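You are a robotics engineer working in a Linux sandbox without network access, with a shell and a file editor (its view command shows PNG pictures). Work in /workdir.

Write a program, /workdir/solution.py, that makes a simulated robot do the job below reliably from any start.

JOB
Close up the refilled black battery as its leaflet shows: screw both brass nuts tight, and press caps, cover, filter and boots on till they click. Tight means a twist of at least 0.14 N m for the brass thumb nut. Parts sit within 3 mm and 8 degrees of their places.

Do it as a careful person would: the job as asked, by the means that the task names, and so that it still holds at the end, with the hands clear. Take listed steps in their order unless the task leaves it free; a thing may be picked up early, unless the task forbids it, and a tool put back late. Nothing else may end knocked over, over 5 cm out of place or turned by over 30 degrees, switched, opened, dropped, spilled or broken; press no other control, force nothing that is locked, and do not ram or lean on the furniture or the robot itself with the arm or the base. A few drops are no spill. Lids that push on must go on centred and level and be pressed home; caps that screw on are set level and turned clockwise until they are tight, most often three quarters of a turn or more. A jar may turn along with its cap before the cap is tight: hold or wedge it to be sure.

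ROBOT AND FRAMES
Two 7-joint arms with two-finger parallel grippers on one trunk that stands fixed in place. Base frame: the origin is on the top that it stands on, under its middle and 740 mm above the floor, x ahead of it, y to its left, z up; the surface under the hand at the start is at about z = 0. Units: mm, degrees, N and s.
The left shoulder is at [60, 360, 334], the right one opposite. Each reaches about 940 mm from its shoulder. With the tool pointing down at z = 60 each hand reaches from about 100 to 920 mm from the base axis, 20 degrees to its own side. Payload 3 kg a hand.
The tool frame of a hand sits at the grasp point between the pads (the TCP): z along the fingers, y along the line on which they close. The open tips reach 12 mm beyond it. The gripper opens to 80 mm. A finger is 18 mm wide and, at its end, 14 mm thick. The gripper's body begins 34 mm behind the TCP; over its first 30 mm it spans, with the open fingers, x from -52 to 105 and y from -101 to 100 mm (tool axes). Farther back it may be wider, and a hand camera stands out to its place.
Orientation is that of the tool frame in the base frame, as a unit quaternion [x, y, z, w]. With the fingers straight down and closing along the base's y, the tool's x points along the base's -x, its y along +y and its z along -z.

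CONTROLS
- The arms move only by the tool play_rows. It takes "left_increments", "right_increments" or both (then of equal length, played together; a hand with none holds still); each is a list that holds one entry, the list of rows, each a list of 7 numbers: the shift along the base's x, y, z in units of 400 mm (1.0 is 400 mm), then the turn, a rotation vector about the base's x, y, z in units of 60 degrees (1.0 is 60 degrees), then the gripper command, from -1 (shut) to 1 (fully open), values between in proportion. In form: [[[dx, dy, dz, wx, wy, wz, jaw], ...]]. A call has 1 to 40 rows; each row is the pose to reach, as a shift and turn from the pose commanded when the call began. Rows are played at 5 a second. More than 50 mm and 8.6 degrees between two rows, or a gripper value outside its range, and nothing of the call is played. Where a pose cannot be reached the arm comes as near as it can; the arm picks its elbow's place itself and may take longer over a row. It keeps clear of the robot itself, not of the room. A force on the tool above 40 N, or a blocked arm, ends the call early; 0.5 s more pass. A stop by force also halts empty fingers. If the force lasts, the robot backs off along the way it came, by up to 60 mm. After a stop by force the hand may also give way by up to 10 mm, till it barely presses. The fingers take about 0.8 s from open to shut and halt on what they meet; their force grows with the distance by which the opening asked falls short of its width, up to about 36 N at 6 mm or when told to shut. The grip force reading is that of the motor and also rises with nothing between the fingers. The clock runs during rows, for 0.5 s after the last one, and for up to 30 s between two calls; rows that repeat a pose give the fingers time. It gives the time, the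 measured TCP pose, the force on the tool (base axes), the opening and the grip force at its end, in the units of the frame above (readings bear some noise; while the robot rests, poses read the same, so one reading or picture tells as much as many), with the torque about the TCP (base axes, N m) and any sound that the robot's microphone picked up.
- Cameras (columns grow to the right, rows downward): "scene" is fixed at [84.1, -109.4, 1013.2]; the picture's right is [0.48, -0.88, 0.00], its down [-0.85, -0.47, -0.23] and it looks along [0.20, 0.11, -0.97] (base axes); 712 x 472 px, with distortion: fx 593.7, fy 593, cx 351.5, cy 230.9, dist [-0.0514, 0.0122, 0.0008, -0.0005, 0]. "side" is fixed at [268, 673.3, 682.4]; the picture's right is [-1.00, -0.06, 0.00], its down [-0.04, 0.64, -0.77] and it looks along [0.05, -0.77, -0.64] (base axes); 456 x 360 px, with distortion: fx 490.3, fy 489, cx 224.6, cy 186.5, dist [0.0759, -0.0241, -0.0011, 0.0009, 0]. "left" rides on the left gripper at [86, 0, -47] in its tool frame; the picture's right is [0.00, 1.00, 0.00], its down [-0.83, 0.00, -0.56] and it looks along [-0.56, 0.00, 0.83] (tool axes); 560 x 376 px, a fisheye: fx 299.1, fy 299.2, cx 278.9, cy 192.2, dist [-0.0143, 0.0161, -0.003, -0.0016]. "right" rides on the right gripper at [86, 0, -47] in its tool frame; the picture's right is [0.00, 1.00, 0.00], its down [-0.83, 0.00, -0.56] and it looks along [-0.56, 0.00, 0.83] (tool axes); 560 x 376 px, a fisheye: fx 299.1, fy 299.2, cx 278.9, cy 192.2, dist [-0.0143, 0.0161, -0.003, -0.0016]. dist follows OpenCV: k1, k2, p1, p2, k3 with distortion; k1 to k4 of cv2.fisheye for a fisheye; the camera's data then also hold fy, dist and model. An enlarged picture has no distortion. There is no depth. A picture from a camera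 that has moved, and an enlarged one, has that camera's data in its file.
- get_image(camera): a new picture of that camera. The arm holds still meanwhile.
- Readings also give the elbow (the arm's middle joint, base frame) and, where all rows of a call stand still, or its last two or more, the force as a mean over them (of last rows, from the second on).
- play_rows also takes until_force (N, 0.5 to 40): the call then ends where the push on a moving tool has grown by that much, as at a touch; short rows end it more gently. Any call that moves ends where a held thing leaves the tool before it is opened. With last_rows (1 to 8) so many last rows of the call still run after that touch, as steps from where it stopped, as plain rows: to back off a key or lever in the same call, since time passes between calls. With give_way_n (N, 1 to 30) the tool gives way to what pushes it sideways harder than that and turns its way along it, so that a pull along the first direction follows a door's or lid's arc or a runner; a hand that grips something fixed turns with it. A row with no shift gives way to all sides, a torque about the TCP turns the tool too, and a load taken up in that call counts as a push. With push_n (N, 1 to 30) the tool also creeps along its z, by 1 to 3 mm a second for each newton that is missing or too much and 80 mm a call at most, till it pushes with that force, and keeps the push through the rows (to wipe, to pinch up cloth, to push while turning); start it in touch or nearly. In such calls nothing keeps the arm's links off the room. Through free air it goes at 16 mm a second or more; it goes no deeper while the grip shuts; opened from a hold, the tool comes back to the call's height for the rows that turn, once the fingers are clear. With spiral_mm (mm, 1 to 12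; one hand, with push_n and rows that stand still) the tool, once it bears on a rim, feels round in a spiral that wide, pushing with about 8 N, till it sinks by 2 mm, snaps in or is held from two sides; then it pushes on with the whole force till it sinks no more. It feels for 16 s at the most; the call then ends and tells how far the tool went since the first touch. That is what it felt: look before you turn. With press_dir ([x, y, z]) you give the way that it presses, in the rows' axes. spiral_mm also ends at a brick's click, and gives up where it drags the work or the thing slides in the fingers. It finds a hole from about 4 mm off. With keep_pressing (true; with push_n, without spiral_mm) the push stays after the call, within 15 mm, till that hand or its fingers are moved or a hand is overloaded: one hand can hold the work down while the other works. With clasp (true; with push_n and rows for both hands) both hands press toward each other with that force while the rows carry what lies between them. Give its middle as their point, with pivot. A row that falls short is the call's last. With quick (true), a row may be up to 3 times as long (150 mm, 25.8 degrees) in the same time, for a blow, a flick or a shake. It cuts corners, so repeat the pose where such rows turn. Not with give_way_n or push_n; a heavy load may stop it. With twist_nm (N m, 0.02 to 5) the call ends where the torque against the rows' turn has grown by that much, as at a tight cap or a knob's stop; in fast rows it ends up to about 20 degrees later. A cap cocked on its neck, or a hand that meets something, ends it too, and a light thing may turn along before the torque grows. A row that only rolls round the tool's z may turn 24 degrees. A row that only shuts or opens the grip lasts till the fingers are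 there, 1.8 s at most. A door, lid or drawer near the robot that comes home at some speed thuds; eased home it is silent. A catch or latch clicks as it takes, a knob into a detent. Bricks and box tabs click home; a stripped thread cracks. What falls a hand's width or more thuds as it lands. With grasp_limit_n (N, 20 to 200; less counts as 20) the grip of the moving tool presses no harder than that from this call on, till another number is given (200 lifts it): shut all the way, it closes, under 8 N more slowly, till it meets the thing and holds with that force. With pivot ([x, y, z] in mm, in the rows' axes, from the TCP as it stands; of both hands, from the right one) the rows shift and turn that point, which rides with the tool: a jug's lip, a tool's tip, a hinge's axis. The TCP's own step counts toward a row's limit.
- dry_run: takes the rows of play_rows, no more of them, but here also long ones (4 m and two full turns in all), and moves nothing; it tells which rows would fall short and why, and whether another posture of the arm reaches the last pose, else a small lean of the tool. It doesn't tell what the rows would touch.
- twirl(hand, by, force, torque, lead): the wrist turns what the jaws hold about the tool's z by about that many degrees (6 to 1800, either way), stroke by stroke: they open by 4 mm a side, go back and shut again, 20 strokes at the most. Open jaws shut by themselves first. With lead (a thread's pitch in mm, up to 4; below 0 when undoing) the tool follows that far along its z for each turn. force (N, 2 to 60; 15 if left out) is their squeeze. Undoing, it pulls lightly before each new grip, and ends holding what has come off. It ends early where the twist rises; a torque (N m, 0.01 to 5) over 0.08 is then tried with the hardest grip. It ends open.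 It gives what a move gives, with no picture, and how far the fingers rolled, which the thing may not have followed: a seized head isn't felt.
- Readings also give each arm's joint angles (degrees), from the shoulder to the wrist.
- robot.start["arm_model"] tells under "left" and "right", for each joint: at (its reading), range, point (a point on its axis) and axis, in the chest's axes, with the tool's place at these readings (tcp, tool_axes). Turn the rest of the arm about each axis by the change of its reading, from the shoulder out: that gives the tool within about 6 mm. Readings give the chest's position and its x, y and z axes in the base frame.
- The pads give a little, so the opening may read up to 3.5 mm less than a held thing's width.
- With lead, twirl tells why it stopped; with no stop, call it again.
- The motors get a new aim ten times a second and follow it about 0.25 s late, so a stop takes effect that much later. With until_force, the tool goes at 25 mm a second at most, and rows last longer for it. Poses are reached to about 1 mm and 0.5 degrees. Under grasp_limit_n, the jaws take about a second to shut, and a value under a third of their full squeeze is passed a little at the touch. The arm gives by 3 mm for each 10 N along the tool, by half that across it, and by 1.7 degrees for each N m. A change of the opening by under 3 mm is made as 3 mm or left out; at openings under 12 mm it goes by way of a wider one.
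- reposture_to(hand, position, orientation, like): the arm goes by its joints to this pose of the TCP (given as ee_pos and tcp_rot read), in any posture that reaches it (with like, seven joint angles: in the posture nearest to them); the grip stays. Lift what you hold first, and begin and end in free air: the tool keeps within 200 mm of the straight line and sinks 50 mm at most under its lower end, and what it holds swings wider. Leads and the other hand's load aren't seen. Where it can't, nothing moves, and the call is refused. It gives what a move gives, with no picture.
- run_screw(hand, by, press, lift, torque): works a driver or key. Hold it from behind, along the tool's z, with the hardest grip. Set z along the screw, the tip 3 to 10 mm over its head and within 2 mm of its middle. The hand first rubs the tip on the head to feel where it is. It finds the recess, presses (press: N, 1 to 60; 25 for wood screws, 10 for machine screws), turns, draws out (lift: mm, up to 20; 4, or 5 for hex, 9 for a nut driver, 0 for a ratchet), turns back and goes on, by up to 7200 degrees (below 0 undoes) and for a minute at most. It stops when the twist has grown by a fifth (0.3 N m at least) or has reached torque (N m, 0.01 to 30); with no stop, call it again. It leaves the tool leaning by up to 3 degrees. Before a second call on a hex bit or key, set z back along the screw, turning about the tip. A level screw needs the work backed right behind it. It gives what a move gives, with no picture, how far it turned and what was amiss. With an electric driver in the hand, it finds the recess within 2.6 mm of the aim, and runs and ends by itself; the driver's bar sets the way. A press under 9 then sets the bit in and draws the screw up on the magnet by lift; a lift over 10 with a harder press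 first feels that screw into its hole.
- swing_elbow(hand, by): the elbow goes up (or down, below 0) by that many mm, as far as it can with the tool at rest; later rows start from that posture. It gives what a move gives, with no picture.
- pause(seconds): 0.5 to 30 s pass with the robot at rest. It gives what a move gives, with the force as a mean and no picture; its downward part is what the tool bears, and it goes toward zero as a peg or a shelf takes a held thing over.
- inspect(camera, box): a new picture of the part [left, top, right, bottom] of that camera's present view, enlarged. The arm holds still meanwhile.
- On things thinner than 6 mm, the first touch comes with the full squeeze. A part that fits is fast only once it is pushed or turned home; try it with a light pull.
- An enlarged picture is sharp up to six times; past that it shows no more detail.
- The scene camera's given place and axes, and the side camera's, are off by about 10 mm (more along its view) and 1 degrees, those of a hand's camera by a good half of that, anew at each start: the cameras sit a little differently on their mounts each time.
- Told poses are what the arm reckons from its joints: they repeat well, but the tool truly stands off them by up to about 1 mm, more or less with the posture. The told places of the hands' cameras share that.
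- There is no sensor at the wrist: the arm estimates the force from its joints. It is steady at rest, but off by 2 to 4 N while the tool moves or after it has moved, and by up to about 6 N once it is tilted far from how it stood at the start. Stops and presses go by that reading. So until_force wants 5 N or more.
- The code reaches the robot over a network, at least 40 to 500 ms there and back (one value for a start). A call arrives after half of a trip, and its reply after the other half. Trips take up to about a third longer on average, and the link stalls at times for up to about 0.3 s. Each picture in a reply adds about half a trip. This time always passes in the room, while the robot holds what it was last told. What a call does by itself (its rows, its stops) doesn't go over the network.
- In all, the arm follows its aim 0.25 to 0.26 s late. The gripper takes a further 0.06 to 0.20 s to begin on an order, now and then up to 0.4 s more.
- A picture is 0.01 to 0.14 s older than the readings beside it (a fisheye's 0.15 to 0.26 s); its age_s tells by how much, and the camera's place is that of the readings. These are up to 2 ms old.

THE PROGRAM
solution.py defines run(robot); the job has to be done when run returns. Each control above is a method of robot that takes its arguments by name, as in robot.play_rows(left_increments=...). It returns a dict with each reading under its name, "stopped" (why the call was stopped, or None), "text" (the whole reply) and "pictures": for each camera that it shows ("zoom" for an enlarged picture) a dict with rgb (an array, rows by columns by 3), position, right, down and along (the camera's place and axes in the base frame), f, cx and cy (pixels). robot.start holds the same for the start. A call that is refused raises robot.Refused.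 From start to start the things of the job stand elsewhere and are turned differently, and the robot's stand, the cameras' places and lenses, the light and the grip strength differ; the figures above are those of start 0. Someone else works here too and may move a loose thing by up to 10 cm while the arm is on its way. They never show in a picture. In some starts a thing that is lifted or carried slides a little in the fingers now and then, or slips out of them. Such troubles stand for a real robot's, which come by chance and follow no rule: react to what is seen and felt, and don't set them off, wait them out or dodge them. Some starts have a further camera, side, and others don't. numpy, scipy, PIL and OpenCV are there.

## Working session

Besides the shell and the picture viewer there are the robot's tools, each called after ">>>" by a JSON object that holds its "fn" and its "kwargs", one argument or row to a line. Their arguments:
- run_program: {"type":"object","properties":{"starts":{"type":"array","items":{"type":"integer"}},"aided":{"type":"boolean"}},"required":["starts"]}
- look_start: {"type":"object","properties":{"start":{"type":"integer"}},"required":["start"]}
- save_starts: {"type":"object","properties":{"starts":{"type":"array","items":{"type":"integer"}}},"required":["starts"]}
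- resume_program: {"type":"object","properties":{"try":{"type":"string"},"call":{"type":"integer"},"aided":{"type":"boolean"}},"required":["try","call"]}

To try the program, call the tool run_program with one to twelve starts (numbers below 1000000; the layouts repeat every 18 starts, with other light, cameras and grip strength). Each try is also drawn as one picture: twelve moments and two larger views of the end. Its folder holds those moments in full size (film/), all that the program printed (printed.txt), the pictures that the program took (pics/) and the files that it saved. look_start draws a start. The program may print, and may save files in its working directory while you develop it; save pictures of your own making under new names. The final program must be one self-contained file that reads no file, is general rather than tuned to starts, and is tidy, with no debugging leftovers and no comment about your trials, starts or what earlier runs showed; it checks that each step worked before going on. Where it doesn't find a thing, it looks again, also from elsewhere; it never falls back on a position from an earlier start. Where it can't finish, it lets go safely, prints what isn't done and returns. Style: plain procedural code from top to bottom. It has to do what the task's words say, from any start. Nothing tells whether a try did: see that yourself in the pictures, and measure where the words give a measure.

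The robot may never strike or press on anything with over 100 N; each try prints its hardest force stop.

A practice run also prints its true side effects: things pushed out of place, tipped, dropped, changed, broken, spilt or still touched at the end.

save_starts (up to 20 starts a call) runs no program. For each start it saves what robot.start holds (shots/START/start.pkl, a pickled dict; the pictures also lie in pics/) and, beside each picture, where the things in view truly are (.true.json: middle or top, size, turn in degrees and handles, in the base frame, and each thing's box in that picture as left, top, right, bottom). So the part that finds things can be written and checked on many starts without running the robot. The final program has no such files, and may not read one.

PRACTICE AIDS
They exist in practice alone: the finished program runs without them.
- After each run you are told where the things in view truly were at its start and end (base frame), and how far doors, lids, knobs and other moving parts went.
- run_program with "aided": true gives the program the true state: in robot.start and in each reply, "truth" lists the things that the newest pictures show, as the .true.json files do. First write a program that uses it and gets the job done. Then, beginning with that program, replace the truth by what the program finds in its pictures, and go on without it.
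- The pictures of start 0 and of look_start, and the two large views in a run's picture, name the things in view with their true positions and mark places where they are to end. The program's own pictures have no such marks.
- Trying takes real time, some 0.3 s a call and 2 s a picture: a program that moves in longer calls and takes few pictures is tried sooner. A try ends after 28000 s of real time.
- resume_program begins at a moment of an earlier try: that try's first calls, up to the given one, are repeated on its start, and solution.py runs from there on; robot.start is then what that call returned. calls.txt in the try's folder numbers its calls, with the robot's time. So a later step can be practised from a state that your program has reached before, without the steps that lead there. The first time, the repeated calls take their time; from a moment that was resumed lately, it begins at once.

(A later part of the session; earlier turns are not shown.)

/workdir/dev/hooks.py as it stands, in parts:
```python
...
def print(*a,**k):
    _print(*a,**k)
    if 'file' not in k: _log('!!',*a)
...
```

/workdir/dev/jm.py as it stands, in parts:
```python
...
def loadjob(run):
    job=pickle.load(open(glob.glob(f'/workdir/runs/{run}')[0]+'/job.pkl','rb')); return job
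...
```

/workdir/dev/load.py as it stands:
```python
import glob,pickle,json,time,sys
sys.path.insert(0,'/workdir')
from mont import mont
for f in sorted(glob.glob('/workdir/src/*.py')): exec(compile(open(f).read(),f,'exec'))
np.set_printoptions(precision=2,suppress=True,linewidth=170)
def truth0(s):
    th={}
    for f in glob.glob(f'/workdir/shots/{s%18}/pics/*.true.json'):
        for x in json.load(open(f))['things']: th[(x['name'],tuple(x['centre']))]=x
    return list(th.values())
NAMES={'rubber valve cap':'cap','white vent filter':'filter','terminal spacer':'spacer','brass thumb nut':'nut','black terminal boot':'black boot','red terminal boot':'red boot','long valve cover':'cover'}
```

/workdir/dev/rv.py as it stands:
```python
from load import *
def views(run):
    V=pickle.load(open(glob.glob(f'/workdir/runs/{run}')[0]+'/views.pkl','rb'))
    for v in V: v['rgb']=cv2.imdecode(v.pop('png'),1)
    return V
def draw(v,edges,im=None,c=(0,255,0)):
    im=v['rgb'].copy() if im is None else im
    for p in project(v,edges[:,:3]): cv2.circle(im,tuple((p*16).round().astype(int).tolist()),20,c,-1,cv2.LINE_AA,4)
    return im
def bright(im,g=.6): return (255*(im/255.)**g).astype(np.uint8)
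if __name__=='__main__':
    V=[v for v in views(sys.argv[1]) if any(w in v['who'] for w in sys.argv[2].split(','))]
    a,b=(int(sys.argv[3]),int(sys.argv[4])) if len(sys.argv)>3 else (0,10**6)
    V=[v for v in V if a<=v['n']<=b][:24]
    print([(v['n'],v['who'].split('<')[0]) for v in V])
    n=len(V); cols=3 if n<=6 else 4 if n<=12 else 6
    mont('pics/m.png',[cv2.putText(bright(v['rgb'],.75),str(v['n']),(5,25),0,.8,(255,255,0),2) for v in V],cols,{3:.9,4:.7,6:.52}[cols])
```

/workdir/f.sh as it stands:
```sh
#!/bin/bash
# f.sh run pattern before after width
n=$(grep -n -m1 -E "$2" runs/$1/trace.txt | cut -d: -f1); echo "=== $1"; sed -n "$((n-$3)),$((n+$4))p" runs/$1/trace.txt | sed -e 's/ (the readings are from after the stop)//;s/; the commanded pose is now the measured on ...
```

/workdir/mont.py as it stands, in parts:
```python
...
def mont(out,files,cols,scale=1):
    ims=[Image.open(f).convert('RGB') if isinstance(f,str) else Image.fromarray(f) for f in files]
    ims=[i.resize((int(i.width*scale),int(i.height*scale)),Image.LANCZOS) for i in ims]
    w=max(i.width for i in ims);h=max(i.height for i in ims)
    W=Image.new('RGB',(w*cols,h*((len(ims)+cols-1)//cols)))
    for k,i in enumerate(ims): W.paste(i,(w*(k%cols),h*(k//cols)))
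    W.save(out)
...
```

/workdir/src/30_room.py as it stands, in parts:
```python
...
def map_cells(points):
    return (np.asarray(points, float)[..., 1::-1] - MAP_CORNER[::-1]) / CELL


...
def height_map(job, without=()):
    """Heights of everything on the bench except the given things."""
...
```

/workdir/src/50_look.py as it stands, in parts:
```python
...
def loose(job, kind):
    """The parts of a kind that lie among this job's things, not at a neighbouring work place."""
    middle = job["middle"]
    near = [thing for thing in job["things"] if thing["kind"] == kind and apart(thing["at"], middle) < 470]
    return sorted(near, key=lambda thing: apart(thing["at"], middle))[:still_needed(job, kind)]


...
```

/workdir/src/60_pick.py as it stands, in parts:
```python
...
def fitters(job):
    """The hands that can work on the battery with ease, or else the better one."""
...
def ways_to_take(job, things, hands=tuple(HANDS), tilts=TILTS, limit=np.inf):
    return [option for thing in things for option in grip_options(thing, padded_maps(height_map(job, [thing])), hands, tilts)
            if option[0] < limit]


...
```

>>> {"fn": "run_program", "kwargs": {
  "starts": [18,19,20,21,23,25,26,29,31,33,34,35],
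  "aided": true
}}

```text
start 18: the program ran to its end; ended at 1516 s after 792 calls; force stops 1, the hardest at 78 N; side effects: none; picture: runs/021_start18/film.png
truly, at the start (base frame, mm): refilled battery middle [305.0, 13.0, 58.0], turned 96.0 degrees; terminal spacer middle [248.0, -257.0, 5.0], turned -154.0 degrees; terminal spacer middle [325.0, -209.0, 5.0], turned -71.0 degrees; rubber valve cap middle [385.0, 208.0, 6.0], turned 132.0 degrees; rubber valve cap middle [204.0, 106.0, 6.0], turned -94.0 degrees; rubber valve cap middle [209.0, 1.0, 6.0], turned 18.0 degrees; rubber valve cap middle [216.0, 46.0, 6.0], turned 117.0 degrees; rubber valve cap middle [171.0, 117.0, 6.0], turned -31.0 degrees; rubber valve cap middle [159.0, 184.0, 6.0], turned -177.0 degrees; long valve cover middle [413.0, 69.0, 7.0], turned -100.0 degrees; white vent filter middle [110.0, 26.0, 9.0], turned -26.0 degrees; brass thumb nut middle [284.0, 141.0, 6.0], turned 70.0 degrees; brass thumb nut middle [359.0, -166.0, 6.0], turned -42.0 degrees; red terminal boot middle [171.0, 50.0, 15.0], turned 145.0 degrees; black terminal boot middle [349.0, -257.0, 15.0], turned -1.0 degrees; leaflet middle [589.0, -37.0, 133.0], turned -87.0 degrees
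truly, at the end (base frame, mm): refilled battery middle [303.0, 12.0, 58.0], turned 96.0 degrees; terminal spacer middle [267.0, 69.0, 98.0], turned 111.0 degrees; terminal spacer middle [280.0, -52.0, 98.0], turned -83.0 degrees; rubber valve cap middle [326.0, -21.0, 86.0], turned 114.0 degrees; rubber valve cap middle [321.0, 26.0, 86.0], turned 171.0 degrees; rubber valve cap middle [318.0, 49.0, 86.0], turned -17.0 degrees; rubber valve cap middle [316.0, 73.0, 86.0], turned 110.0 degrees; rubber valve cap middle [324.0, 2.0, 86.0], turned -122.0 degrees; rubber valve cap middle [329.0, -44.0, 86.0], turned 146.0 degrees; long valve cover middle [322.0, 14.0, 87.0], turned -83.0 degrees; white vent filter middle [273.0, 9.0, 95.0], turned -54.0 degrees; brass thumb nut middle [267.0, 69.0, 108.0], turned 52.0 degrees; brass thumb nut middle [280.0, -52.0, 108.0], turned -60.0 degrees; red terminal boot middle [280.0, -52.0, 105.0], turned 77.0 degrees; black terminal boot middle [267.0, 69.0, 105.0], turned 39.0 degrees
cap: the cap is no longer where it was seen
The battery is closed up.

start 19: the program ran to its end; ended at 1079 s after 607 calls; force stops 0; side effects: none; picture: runs/021_start19/film.png
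truly, at the start (base frame, mm): refilled battery middle [228.0, -80.0, 58.0], turned -85.0 degrees; terminal spacer middle [120.0, -168.0, 5.0], turned -69.0 degrees; terminal spacer middle [91.0, 0.0, 5.0], turned 20.0 degrees; rubber valve cap middle [198.0, 122.0, 6.0], turned -62.0 degrees; rubber valve cap middle [440.0, 117.0, 6.0], turned -37.0 degrees; rubber valve cap middle [307.0, -129.0, 6.0], turned 129.0 degrees; rubber valve cap middle [142.0, 131.0, 6.0], turned 157.0 degrees; rubber valve cap middle [309.0, -69.0, 6.0], turned 167.0 degrees; rubber valve cap middle [60.0, -56.0, 6.0], turned 155.0 degrees; long valve cover middle [319.0, 234.0, 7.0], turned -80.0 degrees; white vent filter middle [259.0, 57.0, 9.0], turned 147.0 degrees; brass thumb nut middle [141.0, -66.0, 6.0], turned 107.0 degrees; brass thumb nut middle [297.0, -205.0, 6.0], turned -123.0 degrees; red terminal boot middle [21.0, -100.0, 15.0], turned 156.0 degrees; black terminal boot middle [334.0, -292.0, 15.0], turned 146.0 degrees; leaflet middle [555.0, -145.0, 133.0], turned -87.0 degrees
truly, at the end (base frame, mm): refilled battery middle [229.0, -79.0, 58.0], turned -85.0 degrees; terminal spacer middle [263.0, -137.0, 99.0], turned -37.0 degrees; terminal spacer middle [254.0, -16.0, 98.0], turned 11.0 degrees; rubber valve cap middle [207.0, -46.0, 86.0], turned -39.0 degrees; rubber valve cap middle [205.0, -22.0, 86.0], turned -95.0 degrees; rubber valve cap middle [215.0, -139.0, 86.0], turned 140.0 degrees; rubber valve cap middle [211.0, -93.0, 86.0], turned 160.0 degrees; rubber valve cap middle [213.0, -116.0, 86.0], turned 172.0 degrees; rubber valve cap middle [209.0, -69.0, 86.0], turned -103.0 degrees; long valve cover middle [210.0, -81.0, 87.0],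 turned -85.0 degrees; white vent filter middle [260.0, -77.0, 95.0], turned 147.0 degrees; brass thumb nut middle [141.0, -66.0, 6.0], turned 107.0 degrees; brass thumb nut middle [254.0, -16.0, 108.0], turned -163.0 degrees; red terminal boot middle [326.0, 103.0, 15.0], turned 161.0 degrees; black terminal boot middle [334.0, -292.0, 15.0], turned 146.0 degrees
cap: the cap slipped out of the fingers
nut: no hand can get at the nut
nut: no hand can get at the nut
nut: no hand can get at the nut
nut: no hand can get at the nut
nut: no hand can get at the nut
nut: no hand can get at the nut
nut: no hand can get at the nut
nut: no hand can get at the nut
nut: no hand can get at the nut
Not done: nut, black boot, red boot

start 20: the program ran to its end; ended at 824 s after 478 calls; force stops 0; side effects: none; picture: runs/021_start20/film.png
truly, at the start (base frame, mm): refilled battery middle [152.0, -78.0, 58.0], turned 154.0 degrees; terminal spacer middle [186.0, 66.0, 5.0], turned 163.0 degrees; terminal spacer middle [340.0, -122.0, 5.0], turned -28.0 degrees; rubber valve cap middle [245.0, 35.0, 6.0], turned 8.0 degrees; rubber valve cap middle [226.0, -178.0, 6.0], turned -71.0 degrees; rubber valve cap middle [369.0, -70.0, 6.0], turned 38.0 degrees; rubber valve cap middle [-3.0, -198.0, 6.0], turned 154.0 degrees; rubber valve cap middle [382.0, 16.0, 6.0], turned -52.0 degrees; rubber valve cap middle [355.0, -238.0, 6.0], turned -14.0 degrees; long valve cover middle [331.0, 77.0, 7.0], turned -90.0 degrees; white vent filter middle [186.0, -298.0, 9.0], turned -85.0 degrees; brass thumb nut middle [290.0, -259.0, 6.0], turned 98.0 degrees; brass thumb nut middle [158.0, -250.0, 6.0], turned -143.0 degrees; red terminal boot middle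 [243.0, -244.0, 15.0], turned 106.0 degrees; black terminal boot middle [375.0, -293.0, 15.0], turned 41.0 degrees; leaflet middle [553.0, -54.0, 133.0], turned -86.0 degrees
truly, at the end (base frame, mm): refilled battery middle [152.0, -78.0, 58.0], turned 154.0 degrees; terminal spacer middle [186.0, 66.0, 5.0], turned 163.0 degrees; terminal spacer middle [340.0, -122.0, 5.0], turned -28.0 degrees; rubber valve cap middle [192.0, -76.0, 86.0], turned 89.0 degrees; rubber valve cap middle [129.0, -45.0, 86.0], turned -168.0 degrees; rubber valve cap middle [171.0, -66.0, 86.0], turned -29.0 degrees; rubber valve cap middle [150.0, -55.0, 86.0], turned 53.0 degrees; rubber valve cap middle [301.0, 123.0, 6.0], turned 6.0 degrees; rubber valve cap middle [213.0, -87.0, 86.0], turned 70.0 degrees; long valve cover middle [332.0, 77.0, 7.0], turned -90.0 degrees; white vent filter middle [186.0, -298.0, 9.0], turned -85.0 degrees; brass thumb nut middle [290.0, -259.0, 6.0], turned 98.0 degrees; brass thumb nut middle [158.0, -250.0, 6.0], turned -143.0 degrees; red terminal boot middle [243.0, -244.0, 15.0], turned 106.0 degrees; black terminal boot middle [375.0, -293.0, 15.0], turned 41.0 degrees
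cap: the cap is no longer where it was seen
cap: the cap sits askew in the fingers
cap: the cap slipped out of the fingers
cap: no cap is to be seen
cap: no hand can get at the cap
cap: no hand can get at the cap
cap: no hand can get at the cap
cap: no hand can get at the cap
cap: no hand can get at the cap
cap: no hand can get at the cap
cap: no hand can get at the cap
cap: no hand can get at the cap
Not done: cap, cover, filter, spacer, spacer, nut, nut, black boot, red boot

start 21: the program ran to its end; ended at 841 s after 495 calls; force stops 0; side effects: none; picture: runs/021_start21/film.png
truly, at the start (base frame, mm): refilled battery middle [214.0, -45.0, 58.0], turned 114.0 degrees; terminal spacer middle [114.0, -65.0, 5.0], turned -130.0 degrees; terminal spacer middle [94.0, -113.0, 5.0], turned -61.0 degrees; rubber valve cap middle [383.0, 111.0, 6.0], turned 177.0 degrees; rubber valve cap middle [410.0, -43.0, 6.0], turned 86.0 degrees; rubber valve cap middle [154.0, 152.0, 6.0], turned -132.0 degrees; rubber valve cap middle [60.0, -214.0, 6.0], turned 94.0 degrees; rubber valve cap middle [276.0, -201.0, 6.0], turned -174.0 degrees; rubber valve cap middle [384.0, -78.0, 6.0], turned -115.0 degrees; long valve cover middle [237.0, 161.0, 7.0], turned -96.0 degrees; white vent filter middle [364.0, -173.0, 9.0], turned 60.0 degrees; brass thumb nut middle [333.0, -303.0, 6.0], turned 86.0 degrees; brass thumb nut middle [330.0, -111.0, 6.0], turned -168.0 degrees; red terminal boot middle [320.0, -46.0, 15.0], turned 117.0 degrees; black terminal boot middle [114.0, -205.0, 15.0], turned 52.0 degrees; leaflet middle [544.0, -167.0, 133.0], turned -91.0 degrees
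truly, at the end (base frame, mm): refilled battery middle [214.0, -46.0, 58.0], turned 114.0 degrees; terminal spacer middle [114.0, -65.0, 5.0], turned -130.0 degrees; terminal spacer middle [211.0, -113.0, 99.0], turned -162.0 degrees; rubber valve cap middle [217.0, -6.0, 86.0], turned -78.0 degrees; rubber valve cap middle [207.0, 16.0, 86.0], turned 133.0 degrees; rubber valve cap middle [226.0, -27.0, 86.0], turned -150.0 degrees; long valve cover middle [231.0, -38.0, 87.0], turned -66.0 degrees; white vent filter middle [185.0, -58.0, 95.0], turned -63.0 degrees; brass thumb nut middle [333.0, -303.0, 6.0], turned 86.0 degrees; brass thumb nut middle [330.0, -111.0, 6.0], turned -168.0 degrees; red terminal boot middle [320.0, -46.0, 15.0], turned 117.0 degrees; black terminal boot middle [325.0, -214.0, 15.0], turned 46.0 degrees
cap: the cap is no longer where it was seen
cap: stopped in row 2 (left hand): the arm was blocked (arm near the other arm); the commanded pose is now the measured one
cap: the arm fell short of its aim
spacer: no hand can get at the spacer
spacer: no hand can get at the spacer
spacer: no hand can get at the spacer
spacer: no hand can get at the spacer
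spacer: no hand can get at the spacer
spacer: no hand can get at the spacer
spacer: no hand can get at the spacer
spacer: no hand can get at the spacer
spacer: no hand can get at the spacer
Not done: spacer, nut, nut, black boot, red boot

start 23: the program ran to its end; ended at 1014 s after 617 calls; force stops 0; side effects: none; picture: runs/021_start23/film.png
truly, at the start (base frame, mm): refilled battery middle [344.0, -103.0, 58.0], turned -1.0 degrees; terminal spacer middle [321.0, -319.0, 5.0], turned 10.0 degrees; terminal spacer middle [236.0, -38.0, 5.0], turned -133.0 degrees; rubber valve cap middle [289.0, 164.0, 6.0], turned -91.0 degrees; rubber valve cap middle [100.0, -98.0, 6.0], turned 177.0 degrees; rubber valve cap middle [311.0, 115.0, 6.0], turned -110.0 degrees; rubber valve cap middle [280.0, -217.0, 6.0], turned -90.0 degrees; rubber valve cap middle [114.0, -9.0, 6.0], turned 120.0 degrees; rubber valve cap middle [121.0, -56.0, 6.0], turned -162.0 degrees; long valve cover middle [401.0, 71.0, 7.0], turned -107.0 degrees; white vent filter middle [295.0, -254.0, 9.0], turned -36.0 degrees; brass thumb nut middle [245.0, -312.0, 6.0], turned 5.0 degrees; brass thumb nut middle [420.0, -312.0, 6.0], turned -57.0 degrees; red terminal boot middle [53.0, -148.0, 15.0], turned -148.0 degrees; black terminal boot middle [373.0, -207.0, 15.0], turned 43.0 degrees; leaflet middle [612.0, -217.0, 133.0], turned -86.0 degrees
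truly, at the end (base frame, mm): refilled battery middle [344.0, -102.0, 58.0], turned -1.0 degrees; terminal spacer middle [283.0, -72.0, 98.0], turned -80.0 degrees; terminal spacer middle [405.0, -73.0, 98.0], turned -47.0 degrees; rubber valve cap middle [332.0, -121.0, 86.0], turned -43.0 degrees; rubber valve cap middle [355.0, -121.0, 86.0], turned -84.0 degrees; rubber valve cap middle [285.0, -121.0, 86.0], turned -37.0 degrees; rubber valve cap middle [402.0, -122.0, 86.0], turned 162.0 degrees; rubber valve cap middle [308.0, -121.0, 86.0], turned 164.0 degrees; rubber valve cap middle [379.0, -122.0, 86.0], turned 180.0 degrees; long valve cover middle [344.0, -121.0, 87.0], turned 180.0 degrees; white vent filter middle [344.0, -71.0, 95.0], turned -8.0 degrees; brass thumb nut middle [405.0, -73.0, 108.0], turned 31.0 degrees; brass thumb nut middle [283.0, -72.0, 108.0], turned -119.0 degrees; red terminal boot middle [283.0, -72.0, 105.0], turned 157.0 degrees; black terminal boot middle [405.0, -73.0, 105.0], turned -67.0 degrees
The battery is closed up.

start 25: the program ran to its end; ended at 1091 s after 621 calls; force stops 0; side effects: none; picture: runs/021_start25/film.png
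truly, at the start (base frame, mm): refilled battery middle [170.0, 28.0, 58.0], turned -24.0 degrees; terminal spacer middle [133.0, 134.0, 5.0], turned -17.0 degrees; terminal spacer middle [265.0, -196.0, 5.0], turned -15.0 degrees; rubber valve cap middle [397.0, -68.0, 6.0], turned -90.0 degrees; rubber valve cap middle [220.0, 271.0, 6.0], turned -47.0 degrees; rubber valve cap middle [61.0, 175.0, 6.0], turned -20.0 degrees; rubber valve cap middle [304.0, 201.0, 6.0], turned 53.0 degrees; rubber valve cap middle [327.0, 28.0, 6.0], turned 138.0 degrees; rubber valve cap middle [331.0, -23.0, 6.0], turned 64.0 degrees; long valve cover middle [407.0, 229.0, 7.0], turned -110.0 degrees; white vent filter middle [186.0, -111.0, 9.0], turned -123.0 degrees; brass thumb nut middle [470.0, -202.0, 6.0], turned -23.0 degrees; brass thumb nut middle [328.0, 159.0, 6.0], turned 34.0 degrees; red terminal boot middle [343.0, -129.0, 15.0], turned -88.0 degrees; black terminal boot middle [289.0, -141.0, 15.0], turned 150.0 degrees; leaflet middle [621.0, 46.0, 133.0], turned -89.0 degrees
truly, at the end (base frame, mm): refilled battery middle [170.0, 29.0, 58.0], turned -24.0 degrees; terminal spacer middle [238.0, 32.0, 98.0], turned -171.0 degrees; terminal spacer middle [127.0, 82.0, 98.0], turned 146.0 degrees; rubber valve cap middle [109.0, 36.0, 86.0], turned -17.0 degrees; rubber valve cap middle [216.0, -12.0, 86.0], turned -91.0 degrees; rubber valve cap middle [194.0, -2.0, 86.0], turned 46.0 degrees; rubber valve cap middle [130.0, 27.0, 86.0], turned 99.0 degrees; rubber valve cap middle [173.0, 7.0, 86.0], turned 147.0 degrees; rubber valve cap middle [152.0, 17.0, 86.0], turned 94.0 degrees; long valve cover middle [162.0, 12.0, 87.0], turned -24.0 degrees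; white vent filter middle [183.0, 58.0, 95.0], turned -146.0 degrees; brass thumb nut middle [238.0, 32.0, 108.0], turned -50.0 degrees; brass thumb nut middle [127.0, 82.0, 108.0], turned 42.0 degrees; red terminal boot middle [127.0, 82.0, 105.0], turned -43.0 degrees; black terminal boot middle [238.0, 32.0, 105.0], turned 112.0 degrees
The battery is closed up.

start 26: the program ran to its end; ended at 563 s after 386 calls; force stops 0; side effects: none; picture: runs/021_start26/film.png
truly, at the start (base frame, mm): refilled battery middle [56.0, 160.0, 58.0], turned -121.0 degrees; terminal spacer middle [287.0, 265.0, 5.0], turned 55.0 degrees; terminal spacer middle [342.0, 361.0, 5.0], turned -16.0 degrees; rubber valve cap middle [335.0, 104.0, 6.0], turned -174.0 degrees; rubber valve cap middle [165.0, 442.0, 6.0], turned 67.0 degrees; rubber valve cap middle [73.0, 517.0, 6.0], turned 160.0 degrees; rubber valve cap middle [283.0, 332.0, 6.0], turned -34.0 degrees; rubber valve cap middle [214.0, 104.0, 6.0], turned -47.0 degrees; rubber valve cap middle [220.0, 342.0, 6.0], turned 88.0 degrees; long valve cover middle [253.0, 472.0, 7.0], turned 90.0 degrees; white vent filter middle [224.0, 301.0, 9.0], turned 163.0 degrees; brass thumb nut middle [340.0, 402.0, 6.0], turned 33.0 degrees; brass thumb nut middle [325.0, 9.0, 6.0], turned -133.0 degrees; red terminal boot middle [382.0, 122.0, 15.0], turned 83.0 degrees; black terminal boot middle [117.0, 24.0, 15.0], turned 57.0 degrees; leaflet middle [539.0, 177.0, 133.0], turned -91.0 degrees
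truly, at the end (base frame, mm): refilled battery middle [56.0, 160.0, 58.0], turned -121.0 degrees; terminal spacer middle [287.0, 265.0, 5.0], turned 55.0 degrees; terminal spacer middle [342.0, 361.0, 5.0], turned -16.0 degrees; rubber valve cap middle [335.0, 104.0, 6.0], turned -174.0 degrees; rubber valve cap middle [165.0, 442.0, 6.0], turned 67.0 degrees; rubber valve cap middle [73.0, 517.0, 6.0], turned 160.0 degrees; rubber valve cap middle [283.0, 332.0, 6.0], turned -34.0 degrees; rubber valve cap middle [267.0, 88.0, 6.0], turned 39.0 degrees; rubber valve cap middle [220.0, 342.0, 6.0], turned 88.0 degrees; long valve cover middle [253.0, 472.0, 7.0], turned 90.0 degrees; white vent filter middle [224.0, 301.0, 9.0], turned 163.0 degrees; brass thumb nut middle [340.0, 402.0, 6.0], turned 33.0 degrees; brass thumb nut middle [325.0, 9.0, 6.0], turned -133.0 degrees; red terminal boot middle [382.0, 122.0, 15.0], turned 83.0 degrees; black terminal boot middle [117.0, 24.0, 15.0], turned 57.0 degrees
cap: the cap's place is out of this hand's reach
cap: it found no way there; nothing moved
cap: it found no way there; nothing moved
cap: it found no way there; nothing moved
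cap: the cap's place is out of this hand's reach
cap: it found no way there; nothing moved
cap: it found no way there; nothing moved
cap: the cap's place is out of this hand's reach
cap: it found no way there; nothing moved
Not done: cap, cap, cap, cap, cap, cap, cover, filter, spacer, spacer, nut, nut, black boot, red boot

start 29: the program ran to its end; ended at 1232 s after 665 calls; force stops 0; side effects: none; picture: runs/021_start29/film.png
truly, at the start (base frame, mm): refilled battery middle [332.0, -65.0, 58.0], turned 178.0 degrees; terminal spacer middle [202.0, -110.0, 5.0], turned 178.0 degrees; terminal spacer middle [510.0, -245.0, 5.0], turned -74.0 degrees; rubber valve cap middle [261.0, -155.0, 6.0], turned 108.0 degrees; rubber valve cap middle [196.0, 9.0, 6.0], turned -175.0 degrees; rubber valve cap middle [119.0, -97.0, 6.0], turned -86.0 degrees; rubber valve cap middle [146.0, 253.0, 6.0], turned 98.0 degrees; rubber valve cap middle [220.0, 192.0, 6.0], turned 63.0 degrees; rubber valve cap middle [180.0, 145.0, 6.0], turned 6.0 degrees; long valve cover middle [394.0, 73.0, 7.0], turned -180.0 degrees; white vent filter middle [252.0, 145.0, 9.0], turned -164.0 degrees; brass thumb nut middle [265.0, 63.0, 6.0], turned -118.0 degrees; brass thumb nut middle [88.0, -45.0, 6.0], turned 69.0 degrees; red terminal boot middle [436.0, 137.0, 15.0], turned 43.0 degrees; black terminal boot middle [208.0, -155.0, 15.0], turned -147.0 degrees; steel knurled nut middle [287.0, 468.0, 138.0], turned -78.0 degrees
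truly, at the end (base frame, mm): refilled battery middle [332.0, -66.0, 58.0], turned 178.0 degrees; terminal spacer middle [392.0, -98.0, 98.0], turned 101.0 degrees; terminal spacer middle [270.0, -93.0, 98.0], turned 104.0 degrees; rubber valve cap middle [274.0, -45.0, 86.0], turned 17.0 degrees; rubber valve cap middle [344.0, -47.0, 86.0], turned 80.0 degrees; rubber valve cap middle [321.0, -46.0, 86.0], turned -175.0 degrees; rubber valve cap middle [297.0, -45.0, 86.0], turned 142.0 degrees; rubber valve cap middle [391.0, -49.0, 86.0], turned -53.0 degrees; rubber valve cap middle [368.0, -48.0, 86.0], turned -111.0 degrees; long valve cover middle [332.0, -47.0, 87.0], turned 178.0 degrees; white vent filter middle [331.0, -97.0, 95.0], turned 179.0 degrees; brass thumb nut middle [392.0, -98.0, 108.0], turned -76.0 degrees; brass thumb nut middle [270.0, -93.0, 108.0], turned 112.0 degrees; red terminal boot middle [392.0, -98.0, 105.0], turned 35.0 degrees; black terminal boot middle [270.0, -93.0, 105.0], turned 162.0 degrees
cap: stopped in row 16 (left hand): the arm was blocked (arm near the other arm); the commanded pose is now the measured one
The battery is closed up.

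start 31: the program ran to its end; ended at 891 s after 596 calls; force stops 0; side effects: none; picture: runs/021_start31/film.png
truly, at the start (base frame, mm): refilled battery middle [301.0, -122.0, 58.0], turned 8.0 degrees; terminal spacer middle [233.0, 101.0, 5.0], turned 28.0 degrees; terminal spacer middle [193.0, -184.0, 5.0], turned -56.0 degrees; rubber valve cap middle [237.0, 141.0, 6.0], turned -43.0 degrees; rubber valve cap middle [407.0, 138.0, 6.0], turned 178.0 degrees; rubber valve cap middle [143.0, 68.0, 6.0], turned 12.0 degrees; rubber valve cap middle [397.0, 179.0, 6.0], turned 169.0 degrees; rubber valve cap middle [278.0, 236.0, 6.0], turned -15.0 degrees; rubber valve cap middle [43.0, 75.0, 6.0], turned -73.0 degrees; long valve cover middle [385.0, 37.0, 7.0], turned -94.0 degrees; white vent filter middle [374.0, -253.0, 9.0], turned -80.0 degrees; brass thumb nut middle [424.0, -231.0, 6.0], turned 165.0 degrees; brass thumb nut middle [316.0, -246.0, 6.0], turned 141.0 degrees; red terminal boot middle [282.0, 36.0, 15.0], turned 128.0 degrees; black terminal boot middle [287.0, -38.0, 15.0], turned 81.0 degrees; plate pack middle [371.0, -316.0, 60.0], turned -90.0 degrees
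truly, at the end (base frame, mm): refilled battery middle [301.0, -122.0, 58.0], turned 8.0 degrees; terminal spacer middle [233.0, 101.0, 5.0], turned 28.0 degrees; terminal spacer middle [193.0, -184.0, 5.0], turned -56.0 degrees; rubber valve cap middle [315.0, -140.0, 86.0], turned -70.0 degrees; rubber valve cap middle [269.0, -146.0, 86.0], turned 67.0 degrees; rubber valve cap middle [292.0, -143.0, 86.0], turned -40.0 degrees; rubber valve cap middle [245.0, -150.0, 86.0], turned 69.0 degrees; rubber valve cap middle [338.0, -136.0, 86.0], turned 61.0 degrees; rubber valve cap middle [89.0, -47.0, 7.0], turned -34.0 degrees; long valve cover middle [385.0, 37.0, 7.0], turned -94.0 degrees; white vent filter middle [374.0, -253.0, 9.0], turned -80.0 degrees; brass thumb nut middle [424.0, -231.0, 6.0], turned 165.0 degrees; brass thumb nut middle [316.0, -246.0, 6.0], turned 141.0 degrees; red terminal boot middle [282.0, 36.0, 15.0], turned 128.0 degrees; black terminal boot middle [287.0, -38.0, 15.0], turned 81.0 degrees
cap: the cap lies the other way round
cap: the cap slipped out of the fingers
cap: no hand can get at the cap
cap: no hand can get at the cap
cap: no hand can get at the cap
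cap: no hand can get at the cap
cap: no hand can get at the cap
cap: no hand can get at the cap
cap: no hand can get at the cap
cap: no hand can get at the cap
Not done: cap, cover, filter, spacer, spacer, nut, nut, black boot, red boot

start 33: the program ran to its end; ended at 1400 s after 755 calls; force stops 0; side effects: none; picture: runs/021_start33/film.png
truly, at the start (base frame, mm): refilled battery middle [136.0, 115.0, 58.0], turned 16.0 degrees; terminal spacer middle [421.0, -192.0, 5.0], turned -91.0 degrees; terminal spacer middle [238.0, -321.0, 5.0], turned -45.0 degrees; rubber valve cap middle [474.0, -46.0, 6.0], turned 66.0 degrees; rubber valve cap middle [245.0, -265.0, 6.0], turned -5.0 degrees; rubber valve cap middle [465.0, -162.0, 6.0], turned -15.0 degrees; rubber valve cap middle [379.0, -232.0, 6.0], turned -168.0 degrees; rubber valve cap middle [273.0, 85.0, 6.0], turned 23.0 degrees; rubber valve cap middle [180.0, 6.0, 6.0], turned -149.0 degrees; long valve cover middle [374.0, 131.0, 7.0], turned -64.0 degrees; white vent filter middle [255.0, -127.0, 9.0], turned 49.0 degrees; brass thumb nut middle [88.0, -97.0, 6.0], turned -127.0 degrees; brass thumb nut middle [310.0, -332.0, 6.0], turned 37.0 degrees; red terminal boot middle [355.0, -53.0, 15.0], turned 12.0 degrees; black terminal boot middle [425.0, -233.0, 15.0], turned -139.0 degrees; leaflet middle [623.0, -54.0, 133.0], turned -87.0 degrees
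truly, at the end (base frame, mm): refilled battery middle [137.0, 115.0, 58.0], turned 16.0 degrees; terminal spacer middle [70.0, 127.0, 98.0], turned -46.0 degrees; terminal spacer middle [187.0, 160.0, 98.0], turned -79.0 degrees; rubber valve cap middle [130.0, 93.0, 86.0], turned 64.0 degrees; rubber valve cap middle [198.0, 112.0, 86.0], turned -74.0 degrees; rubber valve cap middle [108.0, 87.0, 86.0], turned 97.0 degrees; rubber valve cap middle [176.0, 106.0, 86.0], turned -177.0 degrees; rubber valve cap middle [153.0, 100.0, 86.0], turned 98.0 degrees; rubber valve cap middle [85.0, 80.0, 86.0], turned -63.0 degrees; long valve cover middle [142.0, 96.0, 87.0], turned 16.0 degrees; white vent filter middle [128.0, 144.0, 95.0], turned 68.0 degrees; brass thumb nut middle [70.0, 127.0, 108.0], turned -33.0 degrees; brass thumb nut middle [187.0, 160.0, 108.0], turned -15.0 degrees; red terminal boot middle [70.0, 127.0, 105.0], turned 78.0 degrees; black terminal boot middle [187.0, 160.0, 105.0], turned -144.0 degrees
cap: the cap is no longer where it was seen
nut: the nut slipped out of the fingers
The battery is closed up.

start 34: the program ran to its end; ended at 2103 s after 1439 calls; force stops 0; side effects: none; picture: runs/021_start34/film.png
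truly, at the start (base frame, mm): refilled battery middle [292.0, -64.0, 58.0], turned 90.0 degrees; terminal spacer middle [431.0, -211.0, 5.0], turned -168.0 degrees; terminal spacer middle [201.0, -139.0, 5.0], turned -178.0 degrees; rubber valve cap middle [91.0, 160.0, 6.0], turned -95.0 degrees; rubber valve cap middle [237.0, 158.0, 6.0], turned 160.0 degrees; rubber valve cap middle [178.0, 141.0, 6.0], turned 96.0 degrees; rubber valve cap middle [135.0, -107.0, 6.0], turned -125.0 degrees; rubber valve cap middle [179.0, -98.0, 6.0], turned -140.0 degrees; rubber valve cap middle [386.0, 85.0, 6.0], turned 159.0 degrees; long valve cover middle [441.0, 39.0, 7.0], turned 85.0 degrees; white vent filter middle [281.0, -276.0, 9.0], turned 63.0 degrees; brass thumb nut middle [80.0, -242.0, 6.0], turned -173.0 degrees; brass thumb nut middle [309.0, 42.0, 6.0], turned -103.0 degrees; red terminal boot middle [367.0, -183.0, 15.0], turned 121.0 degrees; black terminal boot middle [207.0, -200.0, 15.0], turned -41.0 degrees; leaflet middle [582.0, 460.0, 133.0], turned -90.0 degrees
truly, at the end (base frame, mm): refilled battery middle [291.0, -64.0, 58.0], turned 91.0 degrees; terminal spacer middle [262.0, -124.0, 98.0], turned 93.0 degrees; terminal spacer middle [261.0, -3.0, 99.0], turned 94.0 degrees; rubber valve cap middle [310.0, -28.0, 86.0], turned -97.0 degrees; rubber valve cap middle [310.0, -52.0, 86.0], turned 143.0 degrees; long valve cover middle [310.0, -64.0, 87.0], turned 90.0 degrees; white vent filter middle [260.0, -64.0, 95.0], turned -8.0 degrees; brass thumb nut middle [80.0, -242.0, 6.0], turned -173.0 degrees; brass thumb nut middle [262.0, -125.0, 108.0], turned -160.0 degrees; red terminal boot middle [367.0, -183.0, 15.0],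 turned 121.0 degrees; black terminal boot middle [250.0, -235.0, 15.0], turned -10.0 degrees
nut: the fingers did not close on the black boot
nut: no hand can get at the nut
nut: no hand can get at the nut
nut: no hand can get at the nut
nut: no hand can get at the nut
nut: no hand can get at the nut
nut: no hand can get at the nut
nut: no hand can get at the nut
nut: no hand can get at the nut
Not done: nut, black boot, red boot

start 35: the program ran to its end; ended at 1571 s after 836 calls; force stops 0; side effects: none; picture: runs/021_start35/film.png
truly, at the start (base frame, mm): refilled battery middle [274.0, -56.0, 58.0], turned 98.0 degrees; terminal spacer middle [390.0, -122.0, 5.0], turned -24.0 degrees; terminal spacer middle [432.0, -242.0, 5.0], turned 137.0 degrees; rubber valve cap middle [168.0, 148.0, 6.0], turned 142.0 degrees; rubber valve cap middle [216.0, 96.0, 6.0], turned 134.0 degrees; rubber valve cap middle [267.0, 238.0, 6.0], turned 150.0 degrees; rubber valve cap middle [215.0, 225.0, 6.0], turned 6.0 degrees; rubber valve cap middle [148.0, 4.0, 6.0], turned 18.0 degrees; rubber valve cap middle [194.0, -144.0, 6.0], turned 137.0 degrees; long valve cover middle [370.0, 184.0, 7.0], turned -79.0 degrees; white vent filter middle [316.0, -250.0, 9.0], turned 79.0 degrees; brass thumb nut middle [366.0, -84.0, 6.0], turned -3.0 degrees; brass thumb nut middle [394.0, -238.0, 6.0], turned -174.0 degrees; red terminal boot middle [323.0, -202.0, 15.0], turned -145.0 degrees; black terminal boot middle [94.0, -46.0, 15.0], turned -138.0 degrees; leaflet middle [604.0, 64.0, 133.0], turned -86.0 degrees
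truly, at the end (base frame, mm): refilled battery middle [272.0, -56.0, 58.0], turned 98.0 degrees; terminal spacer middle [250.0, -120.0, 98.0], turned 89.0 degrees; terminal spacer middle [233.0, 0.0, 98.0], turned 70.0 degrees; rubber valve cap middle [289.0, -41.0, 86.0], turned -134.0 degrees; rubber valve cap middle [295.0, -88.0, 86.0], turned 154.0 degrees; rubber valve cap middle [292.0, -65.0, 86.0], turned 165.0 degrees; rubber valve cap middle [285.0, -18.0, 86.0], turned 88.0 degrees; rubber valve cap middle [299.0, -111.0, 86.0], turned -18.0 degrees; rubber valve cap middle [282.0, 5.0, 86.0], turned 58.0 degrees; long valve cover middle [290.0, -53.0, 87.0], turned -82.0 degrees; white vent filter middle [241.0, -60.0, 95.0], turned 31.0 degrees; brass thumb nut middle [233.0, 0.0, 108.0], turned -156.0 degrees; brass thumb nut middle [251.0, -120.0, 108.0], turned -163.0 degrees; red terminal boot middle [251.0, -120.0, 105.0], turned -149.0 degrees; black terminal boot middle [233.0, 0.0, 105.0], turned 87.0 degrees
nut: the nut slipped out of the fingers
black boot: stopped in row 12 (left hand): the held thing left the tool; the commanded pose is now the measured one
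The battery is closed up.
```

```bash
cd /workdir && cat dev/jm.py | head -30; cat > dev/t3.py <<'E'
from jm import *
ims=[]
for a in sys.argv[1:]:
    run,kind=a.split(':'); job=loadjob(run); T=loose(job,kind)
    print(run,[(t['kind'],t['at'].round().tolist(),t.get('lean'),round(t.get('heading',0))) for t in T],fitters(job))
    t=T[0]; o=sorted(ways_to_take(job,[t]),key=lambda o:o[0]); print(len(o),[(round(c,1),h[0],s[1][3:].round().tolist()) for c,h,s,_ in o[:8]])
    H=height_map(job,[t]); c=map_cells(t['at']).astype(int); r=130
    H=np.pad(H,r)[c[1]:c[1]+2*r,c[0]:c[0]+2*r]
    im=cv2.applyColorMap(np.clip(H*1.2,0,255).astype(np.uint8),cv2.COLORMAP_TURBO)[...,::-1].copy(); cv2.circle(im,(r,r),4,(255,255,255),1)
    ims.append(np.ascontiguousarray(im[::-1,::-1]))
mont('/workdir/pics/m.png',ims,len(ims),1.0)
E
cd dev && python3 t3.py 021_start19:nut 021_start21:spacer 021_start34:nut 021_start31:cap 021_start20:cap | sed 's/np.float64//g'
```

```text
from rv import *
def loadjob(run):
    job=pickle.load(open(glob.glob(f'/workdir/runs/{run}')[0]+'/job.pkl','rb')); return job
def drawmap(H,pts=None,c=None,r=200):
    im=cv2.applyColorMap(np.clip(H*.9,0,255).astype(np.uint8),cv2.COLORMAP_TURBO)[:,:,::-1].copy(); im[H==0]=255
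    if pts is not None:
        for u,w in map_cells(pts).round().astype(int): im[w,u]=0
    if c is not None:
        u,w=map_cells(c).astype(int); k=r//2; im=im[max(0,w-k):w+k,max(0,u-k):u+k]
        return cv2.resize(im[::-1,::-1],(560,560),interpolation=cv2.INTER_NEAREST)
    return im[::-1,::-1][60:-50,110:-90]
021_start19 [('nut', [140.0, -66.0], None, 0)] ['left']
0 []
021_start21 [('spacer', [116.0, -64.0], None, 0)] ['left']
0 []
021_start34 [('nut', [80.0, -241.0], None, 0)] ['left']
24 [((12.3), 'l', [-126.0, -26.0]), ((12.3), 'l', [-120.0, -26.0]), ((12.4), 'l', [-114.0, -26.0]), ((13.0), 'l', [-102.0, -26.0]), ((14.1), 'l', [-108.0, -26.0]), ((14.7), 'r', [60.0, 50.0]), ((14.9), 'r', [54.0, 50.0]), ((15.2), 'r', [48.0, 50.0])]
021_start31 [('cap', [89.0, -47.0], 90, 57)] ['left']
2 [((21.8), 'r', [45.0, 50.0]), ((30.9), 'l', [45.0, 50.0])]
021_start20 [('cap', [206.0, 236.0], 90, 147)] ['left']
0 []
```

View /workdir/pics/m.png

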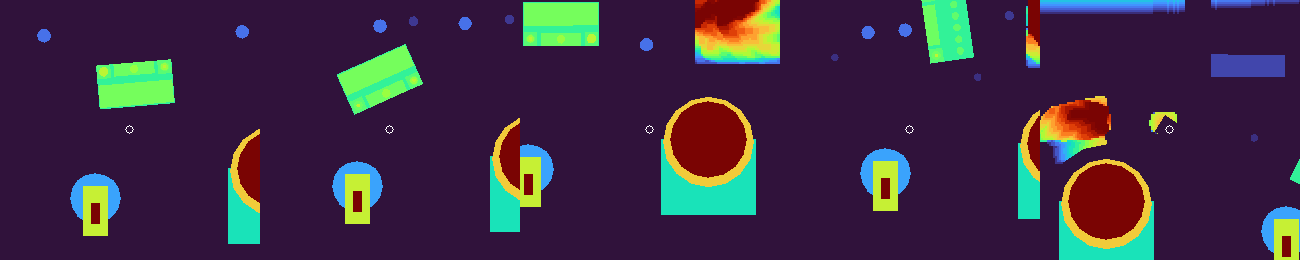

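```bash
cd /workdir && awk '/== STEP nut True/{f=1} f' runs/021_start34/trace.txt | grep "dry" | sed -e 's/^[0-9]* *//' -e 's/row [0-9, ]* (row [0-9]*//' -e 's/[0-9.]\+/N/g' | sort | uniq -c | sort -rn | head -5 | cut -c1-260; ./f.sh 021_start34 "did not close" 9 0; ./f.sh 021_start20 "askew" 17 14 130
```

```text
    132 dry l : the arm would meet the robot's body; short by N mm and N degrees; no clear posture reaches the last pose from here; it does with the tool turned by [-
     88 dry l : the arm would meet the robot's body; short by N mm and N degrees; no clear posture reaches the last pose from here; it does with the tool turned by [-N
     70 dry r  : the arm would meet the robot's body; short by N mm and N degrees; no clear posture reaches the last pose from here; it does with the tool turned by [
     20 dry r  : the arm would meet the robot's body; short by N mm and N degrees; no clear posture reaches the last pose from here; it does with the tool turned by [-N
     10 dry r  : the arm would meet the robot's body; short by N mm and N degrees; no clear posture reaches the last pose from here; it does with the tool turned by 
=== 021_start34
684 1102.4 move_part<move_neighbour  l [206.9,-200.1,95.2] F [0.5,0.0,0.5] w 80.0 0.1  
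  chose (16.8,'left',[207.0,-201.0,26.0,-90.0,0.0],[45,30,29,120,-25,35,2])
685 1103.8 pick_up<move_part  l [206.9,-200.1,95.0] F [0.4,0.0,0.4] w 35.0 0.1  
  sight black boot [ 206.7 -200.8] 0.86
687 1107.7 lower<pick_up  l [206.7,-201.2,34.5] F [1.9,0.0,1.6] w 35.0 0.1  
688 1109.2 lower<pick_up  l [207.0,-201.2,25.4] F [0.9,0.3,1.2] w 35.0 0.0  
  sight black boot [ 206.5 -201.6] 0.89
690 1111.4 pick_up<move_part  l [207.1,-201.2,25.6] F [0.8,0.5,1.3] w 22.6 0.1  stopped in row 2: the held thing left the tool
691 1112.5 pick_up<move_part  l [207.1,-201.2,25.6] F [0.8,0.5,1.3] w 34.4 0.0  
!! nut: the fingers did not close on the black boot
=== 021_start20
180 304.2 pick_up  l [405.3,-34.6,14.8] F [-0.6,-0.9,0.1] w 11.8 4.8  
181 305.9 pick_up  l [404.5,-34.3,84.5] F [0.5,0.2,-2.4] w 11.8 5.0  
183 309.7 go_over_seat<bring_in  l [149.7,-55.0,156.8] F [-0.4,0.1,-0.7] w 11.8 5.5  
  chose (2.0,'left',[150.0,-56.0,97.0,-26.0,0.0],[29,-3,50,152,5,31,48])
  battery [152.88 -77.64   0.01 154.07] 0.89 235
185 311.8 bring_in  l [151.0,-55.3,156.6] F [-0.8,0.0,-0.4] w 11.8 5.3  
186 314.6 bring_in  l [150.9,-55.5,119.1] F [-0.5,0.4,-0.2] w 11.8 4.8  
   measure_hold<bring_in [-0.  -0.1 -6.8] 0.52
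188 318.1 bring_in  l [151.3,-55.5,97.5] F [0.7,0.1,-0.5] w 13.9 8.8  
189 319.5 bring_in  l [151.2,-55.5,97.5] F [0.5,0.5,-0.7] w 13.9 8.8  
190 321.3 bring_in  l [151.0,-55.5,111.4] F [0.9,0.0,-1.3] w 13.9 9.0  
192 324.0 go_over_seat<bring_in  l [151.2,-55.9,149.5] F [0.6,-1.1,-2.0] w 13.9 8.8  
  chose (1.9,'left',[151.0,-56.0,90.0,-26.0,0.0],[24,-1,54,151,2,30,50])
  battery [152.71 -77.52  -0.03 154.11] 0.88 222
194 326.1 bring_in  l [150.2,-55.6,149.4] F [0.6,-1.0,-1.5] w 13.9 8.7  
195 328.9 bring_in  l [150.1,-55.7,112.2] F [-0.3,-1.2,-1.6] w 13.9 8.3  
   measure_hold<bring_in [-0.  -0.3 -4. ] 0.39
!! cap: the cap sits askew in the fingers
198 331.3 recover  l [150.1,-55.7,169.6] F [0.6,-1.3,-1.6] w 13.9 9.0  
200 336.4 put_down<recover  l [250.3,51.6,49.3] F [-0.2,1.0,-0.5] w 13.9 8.8  
  chose (3.0,'left',[250.0,51.0,14.0,-75.0,0.0],[28,14,22,160,-32,9,7])
201 338.7 put_down<recover  l [250.2,50.6,22.1] F [0.7,0.1,-0.3] w 13.9 9.1  
202 342.0 put_down<recover  l [250.1,50.8,14.6] F [0.6,0.1,-0.2] w 13.9 8.3  stopped in row 12: TOUCH
203 343.4 let_go<put_down  l [250.0,50.8,14.5] F [0.7,0.1,-0.3] w 22.9 0.1  
204 345.8 put_down<recover  l [250.1,50.8,14.5] F [0.9,0.1,-0.3] w 22.9 0.0  
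206 347.6 put_down<recover  l [250.1,51.1,94.5] F [0.5,-1.4,-1.6] w 22.9 0.0  
208 351.4 look_down<look_again  l [285.3,26.6,333.6] F [0.3,-0.2,-1.1] w 22.9 0.0  
  chose (0.4,'left',[285.0,27.0,333.0,-35.0,34.0],[8,-6,42,121,11,96,12])
209 353.0 look_down<look_again  l [285.3,26.6,333.5] F [0.2,-0.1,-1.0] w 79.7 0.0  
214 361.4 look_down<look_again  l [420.9,-4.3,332.7] F [0.1,-0.7,-0.4] w 79.7 0.0  
  chose (0.4,'left',[421.0,-4.0,333.0,-28.0,34.0],[6,20,41,96,-1,101,21])
218 368.9 fetch  l [249.4,51.9,84.6] F [-0.5,0.3,0.5] w 79.7 0.0  
```

```bash
cd /workdir && grep -h -A1 "sight.*boot" runs/021*/trace.txt runs/016*/trace.txt | grep -E "^[0-9]+ [0-9.]+ pick_up" | sed 's/.* w //' | tr '\n' ';' | cut -c1-900; echo; ./f.sh 021_start35 "black boot: stopped" 9 9 130; python3 dev/rv.py 021_start20 measure_hold,examine,sight 176 262
```

```text
23.8 3.0  ;23.4 1.7  ;23.2 1.9  ;22.3 2.2  stopped in row 2 (left hand): the held thing left the tool; the commanded pose is now the measured one;23.3 1.5  ;23.5 2.9  ;23.2 1.5  ;23.6 2.0  ;23.5 1.5  ;23.5 1.8  ;23.5 2.3  ;23.5 2.7  ;22.6 0.1  stopped in row 2 (left hand): the held thing left the tool; the commanded pose is now the measured one;23.2 1.9  stopped in row 2 (left hand): the held thing left the tool; the commanded pose is now the measured one;23.0 2.6  ;22.5 3.2  stopped in row 2 (left hand): the held thing left the tool; the commanded pose is now the measured one;23.2 1.9  ;22.3 7.3  ;22.2 2.6  stopped in row 2 (left hand): the held thing left the tool; the commanded pose is now the measured one;21.9 3.6  ;23.4 2.1  ;23.4 2.5  ;22.4 2.1  stopped in row 2 (left hand): the held thing left the tool; the commanded pose is now the measured one;

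=== 021_start35
  chose (2.8,'left',[94.0,-46.0,28.0,-78.0,20.0],[43,16,40,141,-11,48,15])
763 1434.2 pick_up<move_part  l [93.3,-45.5,98.2] F [-1.4,1.6,0.9] w 35.5 0.1  
  sight black boot [ 94.  -46.5] 0.8
765 1438.5 lower<pick_up  l [94.3,-46.6,36.8] F [-1.0,0.5,0.6] w 35.5 0.1  
766 1440.3 lower<pick_up  l [94.0,-47.2,27.6] F [-0.9,0.9,0.3] w 35.5 0.0  
  sight black boot [ 93.8 -46.7] 0.89
768 1442.2 pick_up<move_part  l [94.1,-47.1,27.6] F [-1.1,1.0,0.5] w 23.0 2.6  
769 1444.0 pick_up<move_part  l [94.3,-46.7,97.1] F [-1.3,1.2,-0.6] w 23.0 3.0  
771 1448.5 put_down<move_part  l [370.6,128.0,121.3] F [-2.1,0.8,0.4] w 23.0 2.4  stopped in row 12: the held thing left the tool
!! black boot: stopped in row 12: the held thing left the tool
773 1450.4 recover  l [370.7,127.6,170.2] F [-1.6,1.2,-1.0] w 23.0 2.3  
775 1453.8 put_down<recover  l [370.6,128.4,62.4] F [-1.2,1.0,0.6] w 23.0 2.7  
  chose (0.5,'left',[370.0,128.0,28.0,-75.0,20.0],[18,16,20,146,-27,40,-13])
776 1456.2 put_down<recover  l [370.4,128.1,36.0] F [-1.2,1.1,0.4] w 23.0 3.0  
777 1459.6 put_down<recover  l [370.6,128.2,28.1] F [-1.6,2.3,3.5] w 23.0 2.5  
778 1461.0 let_go<put_down  l [370.5,128.4,27.5] F [-1.7,2.1,0.8] w 35.0 0.1  
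779 1463.5 put_down<recover  l [370.5,128.4,27.5] F [-1.7,2.0,0.8] w 35.0 0.1  
781 1465.3 put_down<recover  l [370.4,128.0,107.2] F [-1.3,1.3,-1.3] w 35.0 0.2  
783 1468.9 look_down<look_again  l [409.5,113.4,332.7] F [-1.3,2.1,-1.1] w 35.0 0.1  
[(176, 'sight'), (179, 'sight'), (184, 'sight_battery'), (187, 'measure_hold'), (193, 'sight_battery'), (196, 'measure_hold'), (212, 'examine'), (220, 'sight'), (223, 'sight'), (238, 'sight'), (241, 'sight'), (246, 'sight_battery'), (249, 'measure_hold')]
```

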